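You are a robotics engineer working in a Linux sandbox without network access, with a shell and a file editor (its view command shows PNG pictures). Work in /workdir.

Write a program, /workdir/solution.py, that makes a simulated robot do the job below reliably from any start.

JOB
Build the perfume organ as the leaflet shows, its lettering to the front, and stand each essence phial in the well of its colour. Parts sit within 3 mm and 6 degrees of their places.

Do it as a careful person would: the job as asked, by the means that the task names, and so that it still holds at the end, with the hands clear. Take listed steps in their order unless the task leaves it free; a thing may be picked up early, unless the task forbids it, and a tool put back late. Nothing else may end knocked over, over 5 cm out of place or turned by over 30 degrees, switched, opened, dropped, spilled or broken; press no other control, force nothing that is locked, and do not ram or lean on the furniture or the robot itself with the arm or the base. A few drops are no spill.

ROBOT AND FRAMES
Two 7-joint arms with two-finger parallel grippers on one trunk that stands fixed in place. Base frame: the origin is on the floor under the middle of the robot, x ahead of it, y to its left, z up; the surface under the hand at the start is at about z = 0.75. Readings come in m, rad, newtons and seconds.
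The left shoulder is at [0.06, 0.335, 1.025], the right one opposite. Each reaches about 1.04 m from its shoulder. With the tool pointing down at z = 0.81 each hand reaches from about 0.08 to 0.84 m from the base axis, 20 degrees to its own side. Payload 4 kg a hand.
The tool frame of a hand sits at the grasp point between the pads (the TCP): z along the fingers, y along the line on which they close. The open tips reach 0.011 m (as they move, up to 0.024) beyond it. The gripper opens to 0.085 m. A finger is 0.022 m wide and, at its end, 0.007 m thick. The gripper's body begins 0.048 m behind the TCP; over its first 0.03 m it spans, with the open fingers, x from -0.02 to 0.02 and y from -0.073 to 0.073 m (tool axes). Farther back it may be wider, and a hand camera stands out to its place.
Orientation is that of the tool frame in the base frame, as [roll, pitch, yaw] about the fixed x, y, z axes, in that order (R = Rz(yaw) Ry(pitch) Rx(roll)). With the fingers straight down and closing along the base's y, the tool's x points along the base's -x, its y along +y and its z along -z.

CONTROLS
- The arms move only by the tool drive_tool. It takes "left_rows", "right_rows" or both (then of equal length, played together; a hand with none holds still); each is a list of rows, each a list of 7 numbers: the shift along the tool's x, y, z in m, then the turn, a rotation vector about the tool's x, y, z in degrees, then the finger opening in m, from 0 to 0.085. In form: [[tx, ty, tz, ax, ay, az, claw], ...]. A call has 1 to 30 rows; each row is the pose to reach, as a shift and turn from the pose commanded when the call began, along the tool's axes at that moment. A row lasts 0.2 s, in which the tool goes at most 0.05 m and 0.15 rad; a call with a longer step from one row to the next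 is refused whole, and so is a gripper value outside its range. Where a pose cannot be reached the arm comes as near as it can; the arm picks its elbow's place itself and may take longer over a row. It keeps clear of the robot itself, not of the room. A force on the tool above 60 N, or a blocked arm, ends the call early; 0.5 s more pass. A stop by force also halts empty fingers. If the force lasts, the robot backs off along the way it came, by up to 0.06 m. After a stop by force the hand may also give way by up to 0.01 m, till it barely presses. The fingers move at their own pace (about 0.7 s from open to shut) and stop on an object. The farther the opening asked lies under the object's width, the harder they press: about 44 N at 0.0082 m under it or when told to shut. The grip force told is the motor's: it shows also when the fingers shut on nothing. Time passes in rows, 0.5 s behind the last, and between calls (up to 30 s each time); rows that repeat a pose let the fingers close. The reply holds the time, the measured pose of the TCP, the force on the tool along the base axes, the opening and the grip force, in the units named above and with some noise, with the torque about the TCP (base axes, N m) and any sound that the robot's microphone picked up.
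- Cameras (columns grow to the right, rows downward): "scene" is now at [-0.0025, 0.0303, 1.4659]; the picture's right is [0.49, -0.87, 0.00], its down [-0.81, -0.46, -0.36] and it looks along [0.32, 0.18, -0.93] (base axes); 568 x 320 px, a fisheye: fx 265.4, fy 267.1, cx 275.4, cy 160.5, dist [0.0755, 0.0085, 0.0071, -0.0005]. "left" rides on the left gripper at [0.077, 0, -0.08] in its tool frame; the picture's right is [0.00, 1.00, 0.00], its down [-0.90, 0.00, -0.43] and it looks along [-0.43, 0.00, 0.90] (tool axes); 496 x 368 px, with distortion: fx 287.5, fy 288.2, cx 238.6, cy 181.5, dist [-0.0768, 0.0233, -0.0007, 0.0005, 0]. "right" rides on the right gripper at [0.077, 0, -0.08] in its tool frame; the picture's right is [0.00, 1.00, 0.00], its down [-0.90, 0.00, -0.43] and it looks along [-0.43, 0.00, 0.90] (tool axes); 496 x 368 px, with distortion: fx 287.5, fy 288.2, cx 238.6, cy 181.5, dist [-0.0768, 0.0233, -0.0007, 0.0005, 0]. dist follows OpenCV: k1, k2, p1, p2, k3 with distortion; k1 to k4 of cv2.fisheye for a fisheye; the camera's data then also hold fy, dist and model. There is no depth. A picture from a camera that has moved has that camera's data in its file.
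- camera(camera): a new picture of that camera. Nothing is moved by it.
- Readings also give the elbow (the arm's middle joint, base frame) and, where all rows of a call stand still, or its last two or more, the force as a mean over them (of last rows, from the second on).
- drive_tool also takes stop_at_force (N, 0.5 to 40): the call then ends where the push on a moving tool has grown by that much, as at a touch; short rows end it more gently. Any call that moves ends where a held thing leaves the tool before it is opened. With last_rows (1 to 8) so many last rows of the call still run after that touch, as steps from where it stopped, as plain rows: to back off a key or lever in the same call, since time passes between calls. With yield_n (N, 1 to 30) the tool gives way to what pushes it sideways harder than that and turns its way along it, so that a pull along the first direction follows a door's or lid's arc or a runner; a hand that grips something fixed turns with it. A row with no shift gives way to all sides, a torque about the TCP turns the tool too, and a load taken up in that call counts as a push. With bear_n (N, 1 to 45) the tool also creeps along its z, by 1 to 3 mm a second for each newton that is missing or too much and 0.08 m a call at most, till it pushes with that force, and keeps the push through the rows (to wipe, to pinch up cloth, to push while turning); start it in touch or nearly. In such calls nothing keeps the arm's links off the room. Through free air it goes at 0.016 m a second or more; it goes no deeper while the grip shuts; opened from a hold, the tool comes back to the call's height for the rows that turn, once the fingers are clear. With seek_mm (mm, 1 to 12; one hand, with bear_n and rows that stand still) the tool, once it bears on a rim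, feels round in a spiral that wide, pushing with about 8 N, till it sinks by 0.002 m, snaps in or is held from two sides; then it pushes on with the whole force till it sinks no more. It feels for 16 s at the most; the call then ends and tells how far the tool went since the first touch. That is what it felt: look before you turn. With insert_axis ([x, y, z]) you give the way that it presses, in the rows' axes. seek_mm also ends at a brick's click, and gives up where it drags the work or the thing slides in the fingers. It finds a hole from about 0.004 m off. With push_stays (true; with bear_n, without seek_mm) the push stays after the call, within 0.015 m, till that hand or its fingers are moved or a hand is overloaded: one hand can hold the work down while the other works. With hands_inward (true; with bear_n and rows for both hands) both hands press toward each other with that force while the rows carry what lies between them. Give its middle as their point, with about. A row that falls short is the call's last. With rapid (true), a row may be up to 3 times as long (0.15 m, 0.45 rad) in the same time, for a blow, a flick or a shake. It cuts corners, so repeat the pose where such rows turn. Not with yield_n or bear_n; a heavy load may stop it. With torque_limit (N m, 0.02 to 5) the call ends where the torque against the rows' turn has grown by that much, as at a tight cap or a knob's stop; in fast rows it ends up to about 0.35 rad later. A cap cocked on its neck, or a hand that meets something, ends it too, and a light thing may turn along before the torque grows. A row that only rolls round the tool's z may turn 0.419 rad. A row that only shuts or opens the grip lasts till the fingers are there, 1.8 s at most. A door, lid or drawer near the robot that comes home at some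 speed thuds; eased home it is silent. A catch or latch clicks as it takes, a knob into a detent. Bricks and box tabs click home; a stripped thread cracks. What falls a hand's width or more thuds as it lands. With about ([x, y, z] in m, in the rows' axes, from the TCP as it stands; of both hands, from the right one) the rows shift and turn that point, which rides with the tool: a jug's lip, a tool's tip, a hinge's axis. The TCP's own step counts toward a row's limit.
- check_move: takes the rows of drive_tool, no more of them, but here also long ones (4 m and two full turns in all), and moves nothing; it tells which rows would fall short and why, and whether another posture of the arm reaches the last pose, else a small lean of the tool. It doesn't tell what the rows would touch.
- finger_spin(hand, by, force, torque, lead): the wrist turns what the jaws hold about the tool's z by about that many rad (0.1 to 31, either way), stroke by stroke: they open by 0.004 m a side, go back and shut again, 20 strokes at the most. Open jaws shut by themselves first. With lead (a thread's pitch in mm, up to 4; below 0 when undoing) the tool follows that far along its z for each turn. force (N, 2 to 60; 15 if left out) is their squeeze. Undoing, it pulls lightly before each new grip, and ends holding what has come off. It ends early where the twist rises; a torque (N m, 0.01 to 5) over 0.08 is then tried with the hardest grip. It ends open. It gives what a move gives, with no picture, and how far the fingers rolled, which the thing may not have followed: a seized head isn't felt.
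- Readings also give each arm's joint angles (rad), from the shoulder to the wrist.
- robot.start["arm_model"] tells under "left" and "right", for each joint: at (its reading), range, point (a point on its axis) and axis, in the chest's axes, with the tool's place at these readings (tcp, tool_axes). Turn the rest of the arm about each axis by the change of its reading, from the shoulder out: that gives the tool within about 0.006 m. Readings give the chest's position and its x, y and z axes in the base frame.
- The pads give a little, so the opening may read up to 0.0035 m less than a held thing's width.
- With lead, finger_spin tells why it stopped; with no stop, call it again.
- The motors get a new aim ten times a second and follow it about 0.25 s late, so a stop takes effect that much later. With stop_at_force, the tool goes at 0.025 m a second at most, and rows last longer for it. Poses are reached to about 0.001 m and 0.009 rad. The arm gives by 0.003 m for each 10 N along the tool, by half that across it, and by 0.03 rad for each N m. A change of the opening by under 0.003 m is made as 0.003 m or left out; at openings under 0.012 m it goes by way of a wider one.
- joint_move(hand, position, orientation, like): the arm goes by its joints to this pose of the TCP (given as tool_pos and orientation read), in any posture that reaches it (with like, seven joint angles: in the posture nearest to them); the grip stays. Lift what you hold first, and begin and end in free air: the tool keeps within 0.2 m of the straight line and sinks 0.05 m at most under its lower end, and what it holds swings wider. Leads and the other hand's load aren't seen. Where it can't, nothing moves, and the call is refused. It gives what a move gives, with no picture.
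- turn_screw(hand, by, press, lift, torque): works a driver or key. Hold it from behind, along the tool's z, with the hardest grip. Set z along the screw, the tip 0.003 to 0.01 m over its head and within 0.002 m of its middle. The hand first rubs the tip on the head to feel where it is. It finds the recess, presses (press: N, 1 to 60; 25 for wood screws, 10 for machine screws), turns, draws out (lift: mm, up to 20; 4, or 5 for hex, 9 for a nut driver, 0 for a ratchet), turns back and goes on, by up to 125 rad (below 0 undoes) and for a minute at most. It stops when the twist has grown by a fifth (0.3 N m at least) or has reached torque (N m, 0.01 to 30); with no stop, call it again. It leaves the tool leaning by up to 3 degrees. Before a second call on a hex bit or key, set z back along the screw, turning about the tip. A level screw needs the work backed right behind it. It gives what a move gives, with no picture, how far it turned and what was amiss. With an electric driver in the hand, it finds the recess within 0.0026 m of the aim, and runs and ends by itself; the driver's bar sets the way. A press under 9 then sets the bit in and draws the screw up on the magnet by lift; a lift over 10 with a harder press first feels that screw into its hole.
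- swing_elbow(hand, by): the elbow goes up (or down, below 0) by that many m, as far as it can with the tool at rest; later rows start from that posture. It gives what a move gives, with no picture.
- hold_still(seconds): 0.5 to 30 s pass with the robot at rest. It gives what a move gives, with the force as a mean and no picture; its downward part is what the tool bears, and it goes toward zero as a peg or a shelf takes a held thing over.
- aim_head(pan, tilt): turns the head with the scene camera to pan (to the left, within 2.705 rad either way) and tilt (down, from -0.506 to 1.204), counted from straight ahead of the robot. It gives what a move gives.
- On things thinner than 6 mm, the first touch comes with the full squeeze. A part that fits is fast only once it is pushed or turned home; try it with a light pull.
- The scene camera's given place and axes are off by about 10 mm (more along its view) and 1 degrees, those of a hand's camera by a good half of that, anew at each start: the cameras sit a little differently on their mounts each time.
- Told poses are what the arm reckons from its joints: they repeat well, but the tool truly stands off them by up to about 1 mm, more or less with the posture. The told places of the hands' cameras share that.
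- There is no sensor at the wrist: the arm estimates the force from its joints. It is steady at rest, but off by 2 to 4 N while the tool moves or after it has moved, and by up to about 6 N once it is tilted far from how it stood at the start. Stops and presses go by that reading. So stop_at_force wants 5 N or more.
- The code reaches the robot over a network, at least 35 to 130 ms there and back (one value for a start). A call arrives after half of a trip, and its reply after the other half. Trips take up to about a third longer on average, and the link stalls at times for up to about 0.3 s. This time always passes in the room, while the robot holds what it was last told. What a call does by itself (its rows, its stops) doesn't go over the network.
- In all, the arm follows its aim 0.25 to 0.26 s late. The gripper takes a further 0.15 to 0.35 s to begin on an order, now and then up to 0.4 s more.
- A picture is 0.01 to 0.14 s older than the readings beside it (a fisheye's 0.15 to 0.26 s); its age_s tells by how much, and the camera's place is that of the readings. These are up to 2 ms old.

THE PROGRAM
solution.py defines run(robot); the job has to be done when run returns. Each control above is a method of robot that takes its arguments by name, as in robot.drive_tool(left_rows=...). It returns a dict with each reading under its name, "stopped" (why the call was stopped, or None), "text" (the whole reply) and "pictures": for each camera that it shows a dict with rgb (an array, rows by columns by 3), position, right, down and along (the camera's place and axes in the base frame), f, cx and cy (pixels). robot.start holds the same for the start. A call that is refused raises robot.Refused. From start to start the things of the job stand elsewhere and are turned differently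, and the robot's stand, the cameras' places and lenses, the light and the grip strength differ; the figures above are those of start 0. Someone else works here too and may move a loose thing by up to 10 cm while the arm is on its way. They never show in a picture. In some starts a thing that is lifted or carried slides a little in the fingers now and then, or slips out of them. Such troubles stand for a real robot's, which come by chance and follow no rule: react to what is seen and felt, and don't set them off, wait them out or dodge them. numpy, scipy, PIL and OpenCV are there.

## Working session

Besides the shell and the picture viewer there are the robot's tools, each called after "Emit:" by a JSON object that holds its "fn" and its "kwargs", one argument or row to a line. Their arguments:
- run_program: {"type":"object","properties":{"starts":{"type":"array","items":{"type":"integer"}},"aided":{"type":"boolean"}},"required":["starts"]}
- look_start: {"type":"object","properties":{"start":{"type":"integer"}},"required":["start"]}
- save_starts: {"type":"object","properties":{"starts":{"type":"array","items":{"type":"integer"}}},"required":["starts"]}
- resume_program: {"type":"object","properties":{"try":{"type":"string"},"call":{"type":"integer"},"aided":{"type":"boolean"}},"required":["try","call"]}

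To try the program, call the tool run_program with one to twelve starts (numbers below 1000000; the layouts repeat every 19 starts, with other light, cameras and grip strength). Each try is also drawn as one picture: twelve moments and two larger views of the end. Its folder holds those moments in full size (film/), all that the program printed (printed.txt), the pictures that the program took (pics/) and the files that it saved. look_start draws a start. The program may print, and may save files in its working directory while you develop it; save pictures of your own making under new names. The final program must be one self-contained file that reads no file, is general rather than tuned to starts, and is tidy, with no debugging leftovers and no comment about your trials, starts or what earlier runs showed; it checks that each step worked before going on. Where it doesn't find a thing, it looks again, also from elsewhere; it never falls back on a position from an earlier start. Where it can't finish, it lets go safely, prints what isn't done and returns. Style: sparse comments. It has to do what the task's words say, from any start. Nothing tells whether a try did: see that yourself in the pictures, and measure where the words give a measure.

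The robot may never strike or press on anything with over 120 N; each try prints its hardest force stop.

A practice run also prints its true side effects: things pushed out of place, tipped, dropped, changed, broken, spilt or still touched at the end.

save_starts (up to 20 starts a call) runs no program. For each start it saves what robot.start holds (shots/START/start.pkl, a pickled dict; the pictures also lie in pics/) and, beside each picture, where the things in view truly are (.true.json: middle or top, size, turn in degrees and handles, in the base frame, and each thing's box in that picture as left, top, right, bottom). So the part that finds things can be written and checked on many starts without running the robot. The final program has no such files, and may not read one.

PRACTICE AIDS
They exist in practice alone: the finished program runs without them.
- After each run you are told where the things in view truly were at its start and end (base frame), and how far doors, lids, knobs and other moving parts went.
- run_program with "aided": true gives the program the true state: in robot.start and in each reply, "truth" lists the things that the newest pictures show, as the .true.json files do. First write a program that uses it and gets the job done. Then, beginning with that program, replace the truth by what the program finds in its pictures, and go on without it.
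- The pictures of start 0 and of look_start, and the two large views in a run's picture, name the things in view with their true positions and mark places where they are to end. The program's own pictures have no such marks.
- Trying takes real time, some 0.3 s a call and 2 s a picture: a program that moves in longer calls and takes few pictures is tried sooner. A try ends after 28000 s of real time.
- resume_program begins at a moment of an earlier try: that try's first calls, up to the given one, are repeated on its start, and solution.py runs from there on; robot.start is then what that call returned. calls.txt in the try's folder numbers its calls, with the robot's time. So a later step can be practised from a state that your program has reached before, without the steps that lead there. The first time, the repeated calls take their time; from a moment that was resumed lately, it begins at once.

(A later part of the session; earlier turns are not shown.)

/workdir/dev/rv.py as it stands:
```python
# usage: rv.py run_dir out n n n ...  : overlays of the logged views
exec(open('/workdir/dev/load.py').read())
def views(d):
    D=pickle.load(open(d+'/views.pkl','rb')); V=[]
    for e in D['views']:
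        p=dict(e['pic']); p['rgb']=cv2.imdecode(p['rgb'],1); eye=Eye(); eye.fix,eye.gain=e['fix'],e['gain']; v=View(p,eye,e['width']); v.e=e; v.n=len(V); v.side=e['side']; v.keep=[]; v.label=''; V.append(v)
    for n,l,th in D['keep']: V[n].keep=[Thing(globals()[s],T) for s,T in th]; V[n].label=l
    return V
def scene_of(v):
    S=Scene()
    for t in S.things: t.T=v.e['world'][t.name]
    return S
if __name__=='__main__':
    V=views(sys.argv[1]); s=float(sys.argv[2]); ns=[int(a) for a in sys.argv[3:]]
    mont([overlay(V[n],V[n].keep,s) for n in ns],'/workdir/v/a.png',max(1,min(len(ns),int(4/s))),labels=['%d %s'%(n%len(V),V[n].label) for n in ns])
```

```bash
cd /workdir && grep -v "confirm" runs/014_start19/log.txt | cut -c1-175 | head -60; echo; grep -v "confirm" runs/014_start20/log.txt | cut -c1-175 | tail -32
```

```text
cal left 12 [  4.2   4.5  -2.7 -13.2   2.7   4.4] [387.9 100.6 758. ] -89.99445261956433
cal right 12 [ 1.6 -0.5  6.7  1.7  5.7  2.7] [388.1 100.8 759.2] -89.95831820717657
left cheek right 3.1 call 63
 grip 10.0 [ 0.1 -1.9  2.6]
 hand 31 | 0.90 0.54 86 [-0.2 -0.1 -0.4 -0.2  0.2 -0. ] | 0.97 0.97 88 [-0.2 -0.1 -0.9 -0.5 12.6  0.1]
 seat 1.00 6 [ 0.  -0.  -0.   0.  -0.   0.2]
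 hand 32 | 0.86 0.54 86 [ 0.1  0.  -0.1  0.1 -0.  -0.2] | 0.91 0.89 88 [-0.   0.  -0.3 -0.1  8.4 -0.1]
 seat 0.96 9 [-0.  -0.1 -0.  -0.  -0.  -0.1]
 BLOCKED [ 0.1  0.1  7.9 -2.5  2.9  0.8] [ 0.8 -0.7  2.8] stopped in row 11 
 hand 33 | 0.91 0.54 88 [ 0.  -0.  -0.2 -0.3  0.1 -0.1] | 0.95 0.95 86 [-0.1 -0.  -0.5 -0.6 15.3 -0.2]
 seat 1.00 6 [ 0.  -0.2 -0.   0.  -0.   0.1]
 hand 34 | 0.87 0.54 88 [ 0.   0.1 -0.  -0.2  0.   0.3] | 0.95 0.94 86 [-0.1  0.1 -0.3 -0.3 13.5  0.5]
 seat 0.94 9 [-0.   0.3 -0.  -0.  -0.  -0. ]
 BLOCKED [ 0.7  0.6  7.2 -6.5 -1.6  0.4] [-0.3 -1.6  3.4] stopped in row 10 
 SEEK [ -0.4   0.5  -0.6   8.5  -1.6 -10.6] [ 4.9 -2.6  8.1] fell short
right cheek right 2.0 call 90
 grip 10.0 [-0.9  0.4  3.6]
 hand 39 | 0.80 0.44 88 [-0.  -0.1 -0.1 -0.3  0.  -0.1] | 0.90 0.88 88 [-0.  -0.1 -1.1 -0.5  7.9 -0.6]
 seat 1.00 10 [ 0.  -0.1 -0.   0.  -0.  -0.2]
 hand 40 | 0.84 0.46 88 [-0.   0.1  0.1 -0.3 -0.   0.3] | 0.88 0.59 90 [  0.5   0.   -0.6  -0.9 -31.5   0.8]
 seat 1.00 9 [-0.   0.3  0.  -0.   0.   0.1]
 in [ 0.1  0.2 -0.  -1.7  1.4 -1.5] [-1.8  0.3  2.4] stopped in row 16 
green tier left 1.3 call 109
 grip 44.0 [ 0.6  0.  -1.3]
 hand 45 | 0.97 0.97 114 [-0.3  0.  -0.1 -0.1 -0.3  2.5] | 0.99 0.98 115 [-0.3 -0.  -0.1 -0.1 -0.6  3.7]
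 seat 1.00 57 [-0.7 -0.7  0.2  0.   0.1  0.6]
 hand 46 | 1.00 1.00 114 [ 0.  -0.1 -0.  -0.  -0.2  1.3] | 1.00 1.00 115 [ 0.  -0.1 -0.  -0.1 -0.3  1.9]
 seat 0.95 55 [ 0.1 -0.1  0.2  0.   0.1  0.1]
 in [ 0.2  0.2 -0.9  4.1 -1.8  6.1] [0.  0.2 0.8] stopped in row 19 
pink tier left 2.1 call 130
 grip 44.0 [-0.1 -1.2  3. ]
 hand 51 | 1.00 1.00 114 [ 0.3 -0.   0.   0.  -0.   1.1] | 1.00 1.00 114 [ 0.3 -0.   0.   0.  -0.   1.5]
 seat 1.00 60 [ 0.2 -0.2  0.1  0.   0.1  0.2]
 hand 52 | 1.00 1.00 114 [ 0.  -0.  -0.   0.  -0.   0.5] | 1.00 1.00 115 [ 0.  -0.   0.  -0.1 -0.2  0.8]
 seat 1.00 57 [ 0.3  0.   0.1  0.   0.1 -0. ]
 in [ 0.8 -0.2 -0.9  0.1 -4.3 -1.2] [-1.4  0.6  2.3] None
cream tier right 3.6 call 149
 grip 44.0 [-2.5 -0.5  1. ]
 hand 57 | 0.97 0.96 117 [ 0.1 -0.1  0.1 -0.1 -0.6 -1.7] | 0.98 0.96 117 [ 0.1 -0.1  0.1 -0.3 -1.5 -2.2]
 seat 1.00 44 [-0.4  0.7  0.1 -0.   0.  -0.6]
 hand 58 | 0.98 0.97 117 [ 0.   0.  -0.  -0.1 -0.3 -0.7] | 0.97 0.93 119 [-0.   0.  -0.  -0.3 -0.1 -1. ]
 seat 1.00 38 [ 0.4  0.2 -0.  -0.   0.  -0.2]
 in [-0.2 -0.5  0.5 -0.6  4.8  2.5] [-1.3 -1.   6.3] None
crest left 1.3 call 172
 grip 12.0 [ 0.  -1.6 -1.3]
 hand 63 | 0.78 0.77 59 [ 0.1  0.1  0.1  1.4 -0.2 -0.5] | 0.94 0.75 61 [-0.1  0.1  6.4  2.1 67.8 -0.5]
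 SLID
 seat 1.00 54 [-0.2 -0.7  0.   0.   0.   0.7]
 hand 64 | 0.92 0.75 62 [ 0.1  0.  -0.1  0.8  0.   0. ] | 0.92 0.60 70 [-0.9  0.1  0.9  1.9 25.5  0.2]
 seat 1.00 49 [ 0.3 -0.2  0.   0.   0.   0.2]
 in [ 0.8  0.9 -2.3  2.5 -6.2 -6. ] [-0.6 -1.6  0.7] None
yellow phial left 2.1 call 192
TROUBLE 199 ('the yellow phial is not where it was',) [ 417.5 -208.5  823.5] None
yellow phial left 2.1 call 210
 grip 20.0 [ 0.5  0.7 -0.4]
 hand 76 | 0.76 0.70 38 [ 0.3 -0.   0.1 -0.  -0.2 -0. ] | 0.94 0.94 36 [  1.9   0.   -1.    0.1 -42.6   0. ]
 SLID
 seat 0.98 81 [-0.4  0.9 -0.6  0.  -0.  -1.8]
 hand 77 | 0.78 0.73 36 [-0.   0.  -0.1 -0.   0.   0. ] | 0.91 0.80 33 [   7.2    0.2   -5.5    0.5 -172.4    0.2]
 seat 0.99 80 [-0.  -0.1 -0.2 -0.1 -0.  -0.2]

 hand 40 | 0.87 0.87 88 [ 0.3  0.1 -0.3  0.   0.6 -0.5] | 0.88 0.88 90 [ 0.6  0.1 -1.  -0.  -2.6 -0.7]
 seat 0.96 26 [-0.  -0.1  0.   0.  -0.   0.4]
 in [ 0.7 -0.2  0.  -0.2  3.6 -2.8] [ 0.4 -0.8  5.7] None
green tier left 1.5 call 110
 grip 44.0 [ 0.1 -0.5  0.1]
 hand 45 | 0.99 0.98 124 [-0.1  0.1 -0.  -0.1  0.4  1.2] | 0.99 0.98 124 [-0.1  0.  -0.  -0.3  0.8  1.4]
 seat 0.98 48 [ 0.8 -0.   0.1 -0.  -0.1  0.1]
 hand 46 | 1.00 0.99 124 [ 0.  -0.  -0.  -0.1  0.5  0.4] | 1.00 0.99 124 [-0.  -0.  -0.  -0.2  1.1  0.5]
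 seat 0.98 52 [-0.2  0.1  0.1 -0.  -0.1  0.1]
 in [-0.1 -0.1 -0.4  4.4 -5.5 -4.3] [ 0.7 -1.7  2.7] None
pink tier left 3.5 call 131
 grip 44.0 [-0.2 -1.1 -2.9]
 hand 51 | 1.00 1.00 133 [ 0.1 -0.  -0.  -0.2  0.3 -0.7] | 1.00 1.00 133 [ 0.1 -0.   0.  -0.4  0.5 -0.8]
 seat 1.00 67 [ 0.  -0.5  0.  -0.  -0.1  4.6]
 hand 52 | 1.00 1.00 133 [-0.   0.   0.  -0.2 -0.  -0.3] | 1.00 1.00 133 [-0.   0.   0.  -0.3 -0.1 -0.3]
 seat 1.00 52 [-0.2  0.2  0.1 -0.  -0.   0.2]
 in [ 0.2  0.  -0.3  6.7 -4.8  2.4] [-0.3 -0.8  2.5] None
cream tier left 1.5 call 152
 grip 44.0 [ 0.3 -2.1 -2.4]
 hand 57 | 1.00 0.99 124 [-0.4 -0.  -0.  -0.1  0.  -1.2] | 1.00 0.99 124 [-0.4  0.  -0.  -0.2  0.2 -1.5]
 seat 1.00 44 [-0.2 -0.4  0.   0.  -0.  -0.4]
 hand 58 | 1.00 1.00 124 [ 0.   0.  -0.  -0.1 -0.2 -0.3] | 1.00 1.00 124 [ 0.   0.  -0.  -0.3 -0.5 -0.4]
 seat 1.00 42 [ 0.1 -0.1  0.1  0.  -0.  -0.1]
 in [-0.2 -0.1 -0.2 -7.   2.4  3.3] [ 0.1 -2.2 -0.3] stopped in row 19 
crest left 1.4 call 172
 grip 12.0 [ 0.2 -0.7 -1.4]
 hand 63 | 0.79 0.79 85 [-0.  -0.1 -0.  -0.   0.1 -0.1] | 0.90 0.43 78 [ 0.8 -0.1  4.4 -1.1 99.  -0.8]
 seat 1.00 48 [-0.3  0.4 -0.  -0.   0.   0.4]
 hand 64 | 0.84 0.74 85 [-0.  -0.  -0.1 -0.   0.3 -0. ] | 0.88 0.59 85 [-1.3 -0.   1.9 -0.5 36.6 -0.1]
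 seat 1.00 48 [ 0.4  0.3  0.  -0.  -0.   0.3]
 in [-1.  -0.6  2.9  0.6 12.  -0.4] [ 0.1 -0.5 -0.1] stopped in row 18 
TROUBLE 192 ('the crest is not where it was',) [ 377.8   20.3 1049.8] None
```

View /workdir/runs/014_start19/film.png

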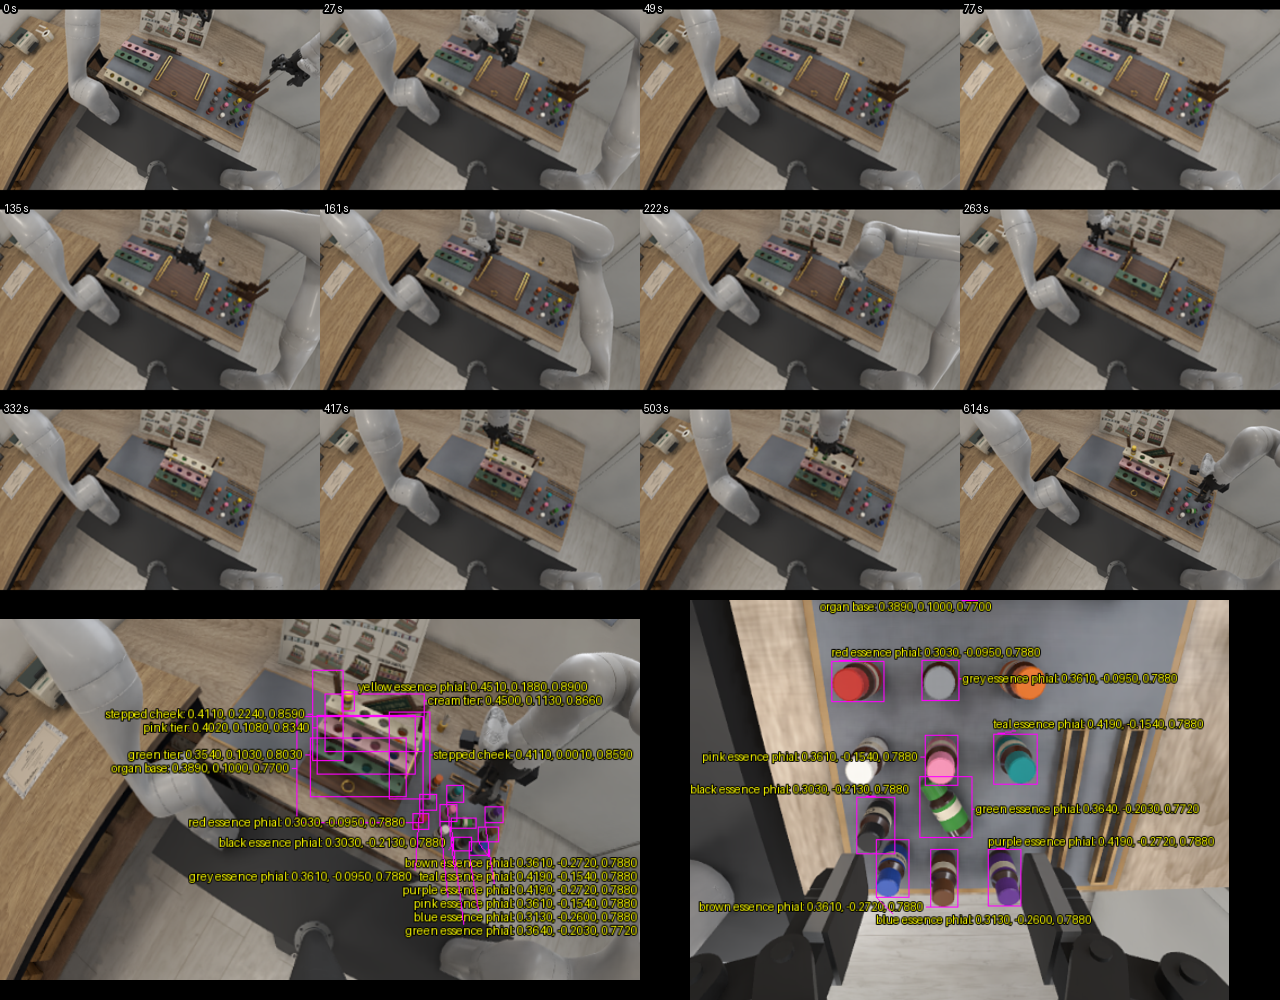

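```bash
cd /workdir && sed -n '/^crest/,$p' runs/014_start19/log.txt | cut -c1-165 | awk '!/confirm/ || !/\[[0-9]+, /' | head -50; python3 dev/rv.py runs/014_start19 1 63 64 65 66 67 68 76 77 78 79 80 81
```

```text
crest left 1.3 call 172
  confirm crest [60] 0.81 0.58 263 hue 6.0 [-0.1 -0.2  1.4 -0.7  0.9  0.9]
  confirm crest [61] 0.84 0.52 200 hue 6.0 [-0.4  0.8  1.   0.7 -2.3 -1.2]
  confirm crest [62] 0.74 0.74 92 hue 6.0 [-0.3 -0.5 -2.4  1.8 -7.1  4.4]
 grip 12.0 [ 0.  -1.6 -1.3]
 hand 63 | 0.78 0.77 59 [ 0.1  0.1  0.1  1.4 -0.2 -0.5] | 0.94 0.75 61 [-0.1  0.1  6.4  2.1 67.8 -0.5]
 SLID
 seat 1.00 54 [-0.2 -0.7  0.   0.   0.   0.7]
 hand 64 | 0.92 0.75 62 [ 0.1  0.  -0.1  0.8  0.   0. ] | 0.92 0.60 70 [-0.9  0.1  0.9  1.9 25.5  0.2]
 seat 1.00 49 [ 0.3 -0.2  0.   0.   0.   0.2]
 in [ 0.8  0.9 -2.3  2.5 -6.2 -6. ] [-0.6 -1.6  0.7] None
  confirm crest [65] 0.95 0.86 252 hue 6.0 [-0.1  0.7  1.3 -0.9  6.2  2.3]
yellow phial left 2.1 call 192
  confirm yellow phial [66] 0.87 0.73 60 hue 0.2 [-0.4  0.4 -0.5  1.5  0.8 -0.4]
  confirm yellow phial [67] 0.85 0.71 78 hue 2.7 [-0.4  0.  -0.2  1.6  0.4 -0.2]
  confirm yellow phial [68] 0.89 0.88 84 hue 4.4 [ 0.3  0.4  0.1  1.5  0.4 -0.2]
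TROUBLE 199 ('the yellow phial is not where it was',) [ 417.5 -208.5  823.5] None
yellow phial left 2.1 call 210
  confirm yellow phial [73] 0.85 0.76 60 hue 0.3 [-0.6 -0.1 -0.5  1.3  1.2 -0.5]
  confirm yellow phial [74] 0.87 0.80 76 hue 0.5 [-0.1  0.6 -0.6  1.5  1.4 -0.6]
  confirm yellow phial [75] 0.89 0.82 84 hue 0.7 [-0.3 -0.1 -0.1  1.3  0.2 -0.4]
 grip 20.0 [ 0.5  0.7 -0.4]
 hand 76 | 0.76 0.70 38 [ 0.3 -0.   0.1 -0.  -0.2 -0. ] | 0.94 0.94 36 [  1.9   0.   -1.    0.1 -42.6   0. ]
 SLID
 seat 0.98 81 [-0.4  0.9 -0.6  0.  -0.  -1.8]
 hand 77 | 0.78 0.73 36 [-0.   0.  -0.1 -0.   0.   0. ] | 0.91 0.80 33 [   7.2    0.2   -5.5    0.5 -172.4    0.2]
 seat 0.99 80 [-0.  -0.1 -0.2 -0.1 -0.  -0.2]
 in [-0.2 -0.   0.5 -0.9  1.4  1.6] [-0.2  0.7  2.1] stopped in row 20 
  confirm yellow phial [78] 0.96 0.91 46 hue 0.7 [ 2.1 -0.1 -0.  -0.2  0.   0. ]
green phial left 2.1 call 230
  confirm green phial [79] 0.70 0.72 106 hue 0.5 [-0.3  0.2 -0.8  1.8  1.2 -1.1]
  confirm green phial [80] 0.85 0.79 118 hue 1.0 [-0.3  0.3 -0.8  2.5 -0.6 -0.8]
  confirm green phial [81] 0.94 0.94 124 hue 1.2 [-0.3  0.2 -0.2  1.8 -1.1 -0.4]
 grip 20.0 [-2.6 -0.5 -0.8]
 hand 82 | 0.22 0.10 85 [-0.1 -0.1 -0.   0.   0.   0. ] | 0.45 0.41 60 [  18.7    0.5  -14.1   -0.4 -314.2    0. ]
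 SLID
 seat 0.00 0 [0. 0. 0. 0. 0. 0.]
 hand 83 | 0.57 0.60 60 [-0.   0.  -0.   0.1 -0.5  0. ] | 0.73 0.66 83 [-10.7  -0.7  14.4   0.3 291.    0. ]
 SLID
 seat 1.00 121 [ 1.  -0.1 -0.5 -0.4  0.  -1.4]
 BLOCKED [ -4.1   0.3  14.9   0.5 113.3   0.2] [-1.4 -1.6 -0.9] stopped in row 4 (
 hand 84 | 0.15 0.08 84 [-0.5 -0.2 -0.   0.  -0.1 -0. ] | 0.40 0.33 60 [  14.4    0.7  -10.8   -0.3 -287.5    0. ]
 SLID
 seat 0.00 0 [0. 0. 0. 0. 0. 0.]
 hand 85 | 0.52 0.41 61 [ 0.4 -0.  -0.1  0.2  0.6  0.1] | 0.71 0.57 86 [-11.8  -0.5  16.8   0.5 335.    0.1]
 SLID
 seat 1.00 126 [ 0.2  0.   0.  -0.4  0.   0.6]
 BLOCKED [ -5.9   0.3  13.    1.3 139.3   4.5] [-1.5 -1.2  0.8] stopped in row 5 (
 SEEK [ -6.    1.   12.4  -5.5 138.3  16.8] [-4. -1.  6.] fell short
 hand 86 | 0.20 0.07 87 [0.5 0.1 0.1 0.  0.1 0. ] | 0.45 0.31 36 [   5.1    0.3    0.4   -0.1 -336.2    0. ]
```

View /workdir/v/a.png

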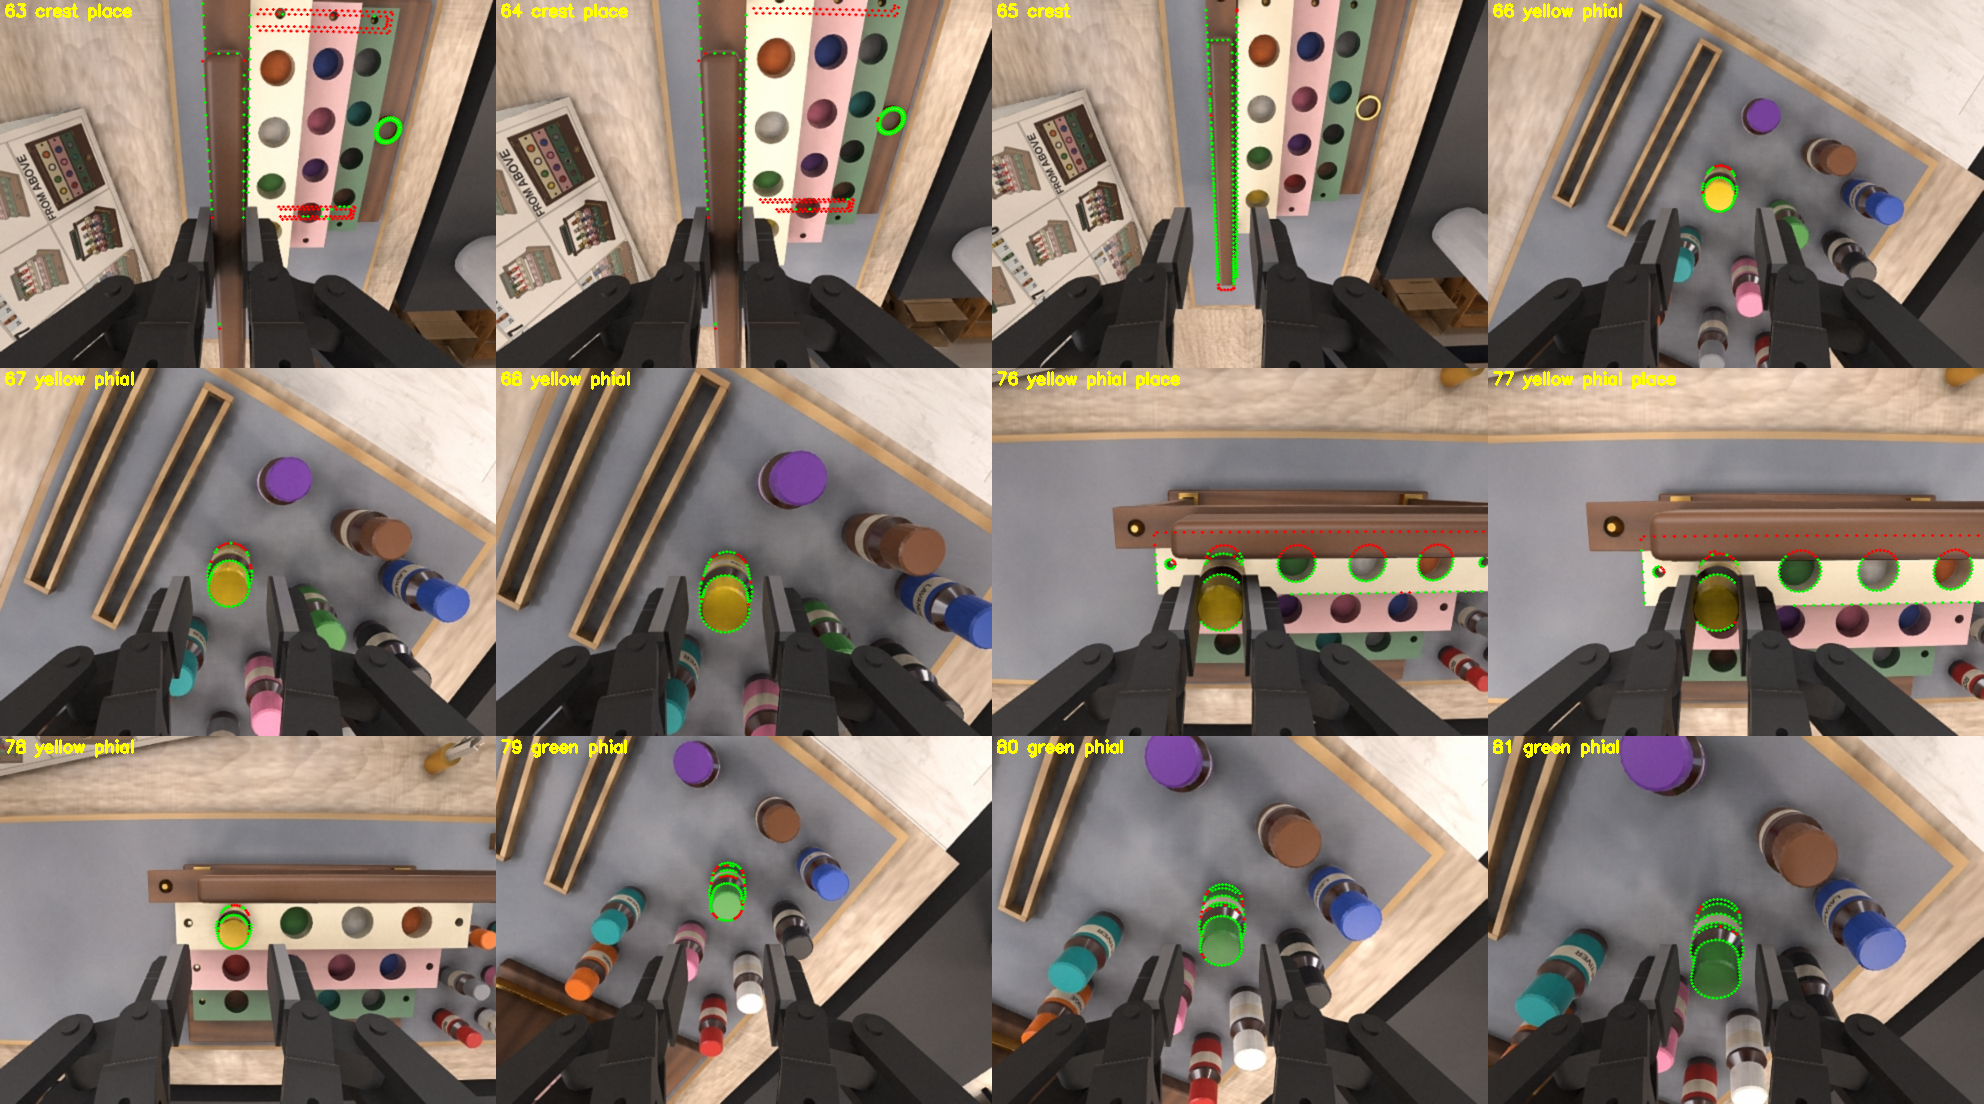

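```bash
cd /workdir && sed -n '/^green phial/,$p' runs/014_start19/log.txt | cut -c1-165 | grep -v confirm | tail -n +18 | head -24; python3 dev/rv.py runs/014_start19 1 82 83 84 85 86 87 88 89; cp v/a.png v/b.png;  python3 dev/rv.py runs/014_start20 1 62 63 64 65; python3 -c "
import cv2,numpy as np
cv2.imwrite('v/a.png',np.vstack([cv2.imread('v/b.png'),cv2.imread('v/a.png')]))"; tail -8 runs/014_start20/log.txt | cut -c1-200; tail -8 runs/014_start20/calls.txt
```

```text
 hand 86 | 0.20 0.07 87 [0.5 0.1 0.1 0.  0.1 0. ] | 0.45 0.31 36 [   5.1    0.3    0.4   -0.1 -336.2    0. ]
 SLID
 seat 0.00 0 [0. 0. 0. 0. 0. 0.]
 hand 87 | 0.33 0.28 37 [ 0.4  0.3 -0.2 -0.1  0.7 -0. ] | 0.83 0.79 38 [ 1.6  0.  -2.1 -0.1 40.2 -0. ]
 SLID
 seat 1.00 82 [ 0.8 -0.3  0.  -0.2 -0.  -1.7]
 BLOCKED [ 0.3  0.5 14.7 -2.2  3.  -7.3] [0.1 0.  2.4] stopped in row 8 (
 SEEK [ -0.2  -0.5  14.4  -0.2  10.  -16.9] [-3.2 -1.   8.2] fell short
 hand 88 | 0.78 0.77 38 [ 0.  -0.  -0.  -0.  -0.1 -0. ] | 0.85 0.70 36 [  1.7   0.   -1.5  -0.1 -47.6  -0. ]
 seat 1.00 65 [ 0.5  0.2 -0.1 -0.1 -0.  -1. ]
 hand 89 | 0.54 0.41 39 [ 0.   0.1 -0.1 -0.   0.1 -0. ] | 0.72 0.59 42 [  10.7    0.4   -9.8   -0.1 -293.     0. ]
 SLID
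 seat 1.00 39 [-0.1  0.1  0.  -0.  -0.  -0.2]
 BLOCKED [   6.     0.2   28.    -2.  -182.6    1.4] [-0.3 -1.2  1.2] stopped in row 3 (
 SEEK [   8.7    4.7   26.1   -1.8 -175.7    3.4] [-5.9  0.5  7.6] fell short
TROUBLE 271 ('the green phial does not go in',) [441.1 122.6 943.5] None
 grip 12.0 [ 0.2 -0.7 -1.4]
 hand 63 | 0.79 0.79 85 [-0.  -0.1 -0.  -0.   0.1 -0.1] | 0.90 0.43 78 [ 0.8 -0.1  4.4 -1.1 99.  -0.8]
 seat 1.00 48 [-0.3  0.4 -0.  -0.   0.   0.4]
 hand 64 | 0.84 0.74 85 [-0.  -0.  -0.1 -0.   0.3 -0. ] | 0.88 0.59 85 [-1.3 -0.   1.9 -0.5 36.6 -0.1]
 seat 1.00 48 [ 0.4  0.3  0.  -0.  -0.   0.3]
 in [-1.  -0.6  2.9  0.6 12.  -0.4] [ 0.1 -0.5 -0.1] stopped in row 18 
  confirm crest [65] 0.54 0.54 232 hue 6.0 [ 0.2 -0.   0.6  0.1  2.   2.4]
TROUBLE 192 ('the crest is not where it was',) [ 377.8   20.3 1049.8] None
190 345.1 s drive_tool
191 346.8 s drive_tool
192 346.9 s camera
193 351.0 s drive_tool
194 356.6 s drive_tool
195 357.5 s drive_tool
196 357.6 s camera
197 361.4 s drive_tool
```

View /workdir/v/a.png

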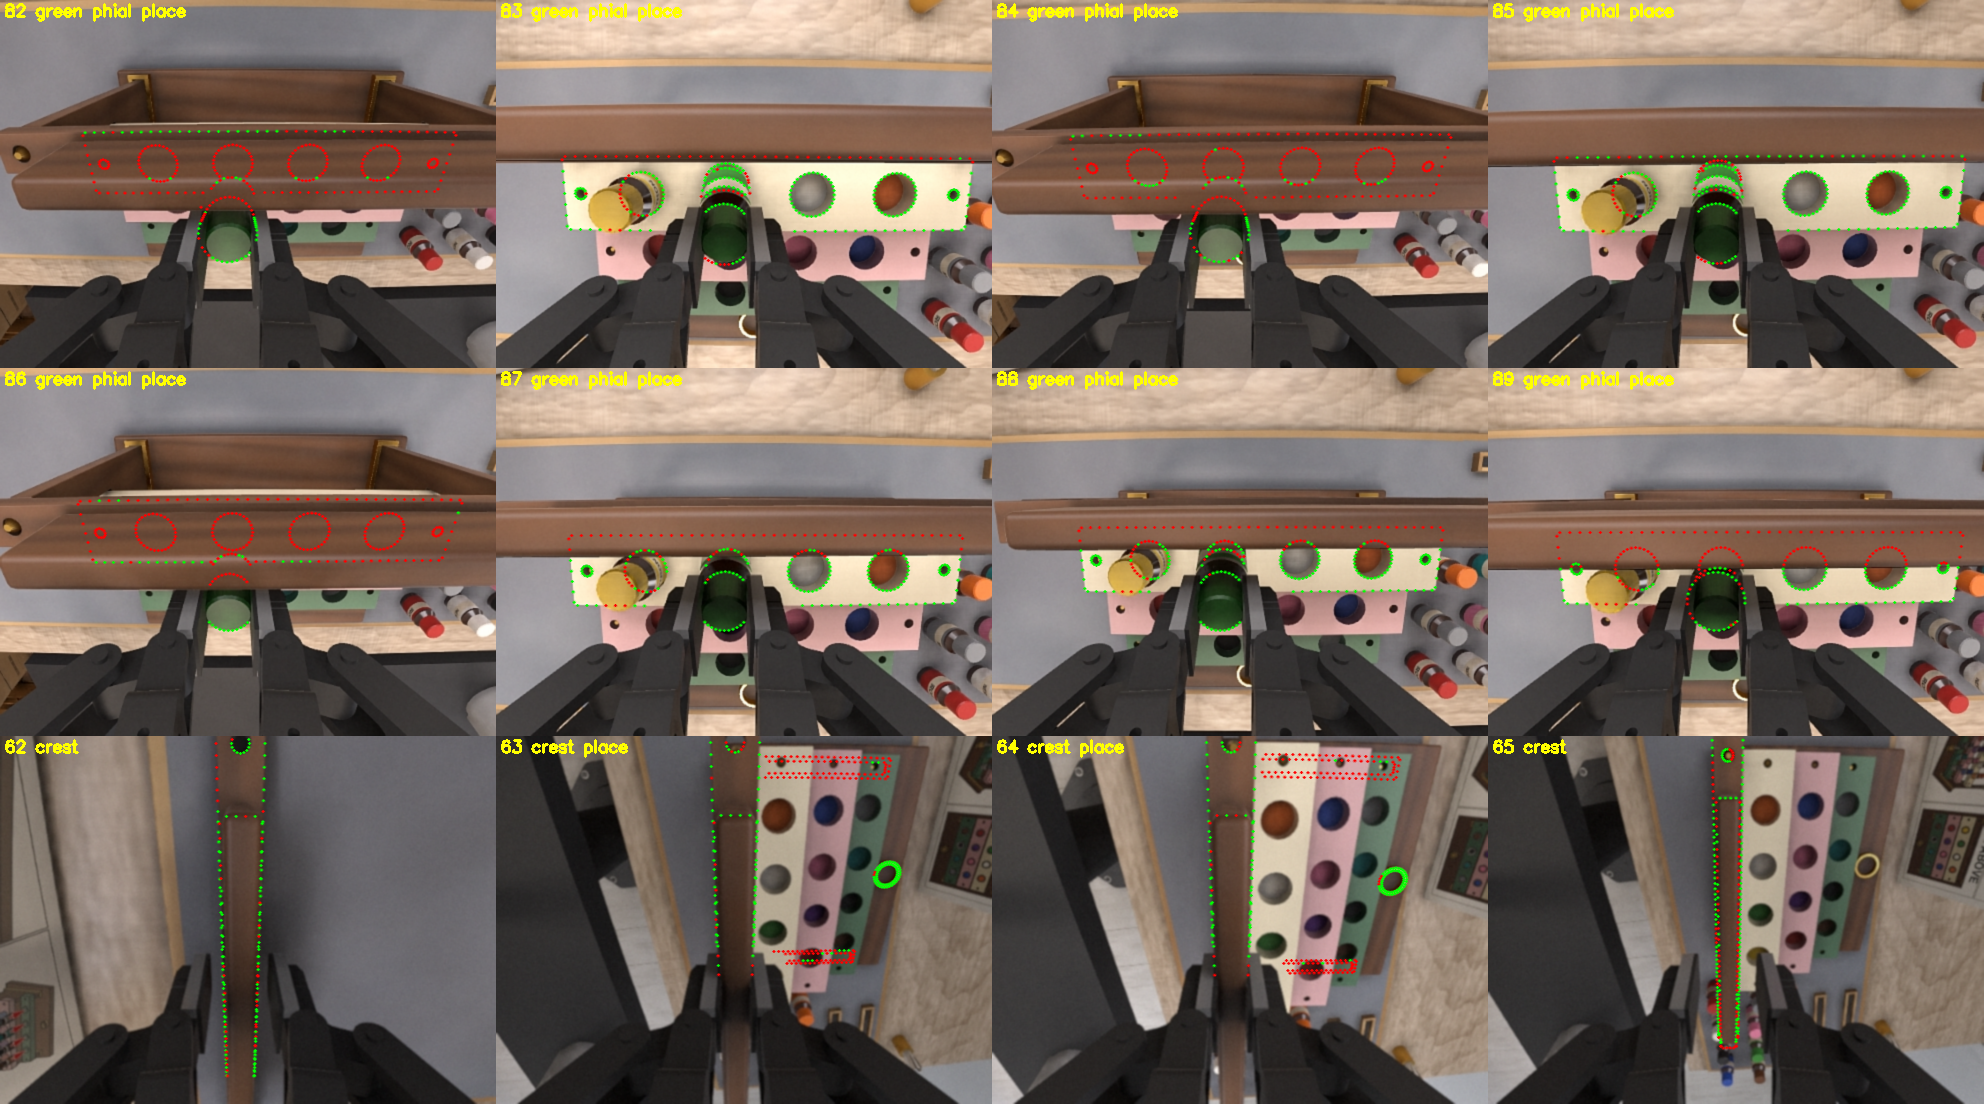

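```bash
cd /workdir && python3 dev/rv.py runs/014_start19 2 30 31 32 35; grep -v confirm runs/014_start20/log.txt | head -22 | cut -c1-150
```

```text
cal left 12 [-0.4  1.3 -5.4 -0.5  2.2  1.7] [468.9  -9.8 757.9] 83.4009984627368
cal right 13 [-2.4  5.5 -6.6  0.6  9.1  3.9] [468.9  -9.6 758.9] 83.26224355431958
left cheek right 1.8 call 65
 grip 9.9 [0.8 0.7 0.2]
 hand 31 | 0.87 0.86 92 [ 0.1  0.1 -0.7  0.2  0.8 -0.3] | 0.89 0.87 92 [ 0.4  0.1 -1.5  0.6  1.4 -0.5]
 seat 1.00 6 [-0.  -0.2  0.  -0.   0.  -0. ]
 hand 32 | 0.92 0.90 92 [ 0.2 -0.1 -0.5 -0.3  0.6  0.2] | 0.91 0.89 92 [ 0.3 -0.1 -0.7 -0.5  0.4  0.2]
 seat 0.99 24 [-0.  -0.   0.  -0.  -0.   0.2]
 BLOCKED [ -0.3  -0.7   8.4 -10.2   5.6  -3.6] [-1.   0.5  2.4] stopped in row 10 
 hand 33 | 0.90 0.88 92 [ 0.1  0.1 -0.2  0.1  0.2 -0.4] | 0.91 0.89 92 [ 0.1  0.1 -0.3  0.1 -0.2 -0.6]
 seat 1.00 10 [-0.  -0.   0.  -0.  -0.  -0.2]
 hand 34 | 0.83 0.81 92 [ 0.   0.  -0.1  0.4  0.3 -0.6] | 0.87 0.85 92 [-0.   0.  -0.   0.9  2.  -1.2]
 seat 0.96 24 [ 0.   0.1  0.  -0.   0.  -0. ]
 in [-0.1 -0.1  0.8 -2.4  5.1 -2.2] [0.3 2.6 0.5] stopped in row 16 
right cheek right 2.1 call 91
 grip 9.9 [1.5 0.6 0.1]
 hand 39 | 0.82 0.25 88 [-0.4 -0.1 -0.2  0.4  0.2 -1.3] | 0.90 0.79 90 [ 0.4 -0.  -1.5  1.  -6.5 -2.1]
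 seat 0.98 23 [-0.5  0.1 -0.1  0.  -0.   0.4]
 hand 40 | 0.87 0.87 88 [ 0.3  0.1 -0.3  0.   0.6 -0.5] | 0.88 0.88 90 [ 0.6  0.1 -1.  -0.  -2.6 -0.7]
 seat 0.96 26 [-0.  -0.1  0.   0.  -0.   0.4]
 in [ 0.7 -0.2  0.  -0.2  3.6 -2.8] [ 0.4 -0.8  5.7] None
green tier left 1.5 call 110
```

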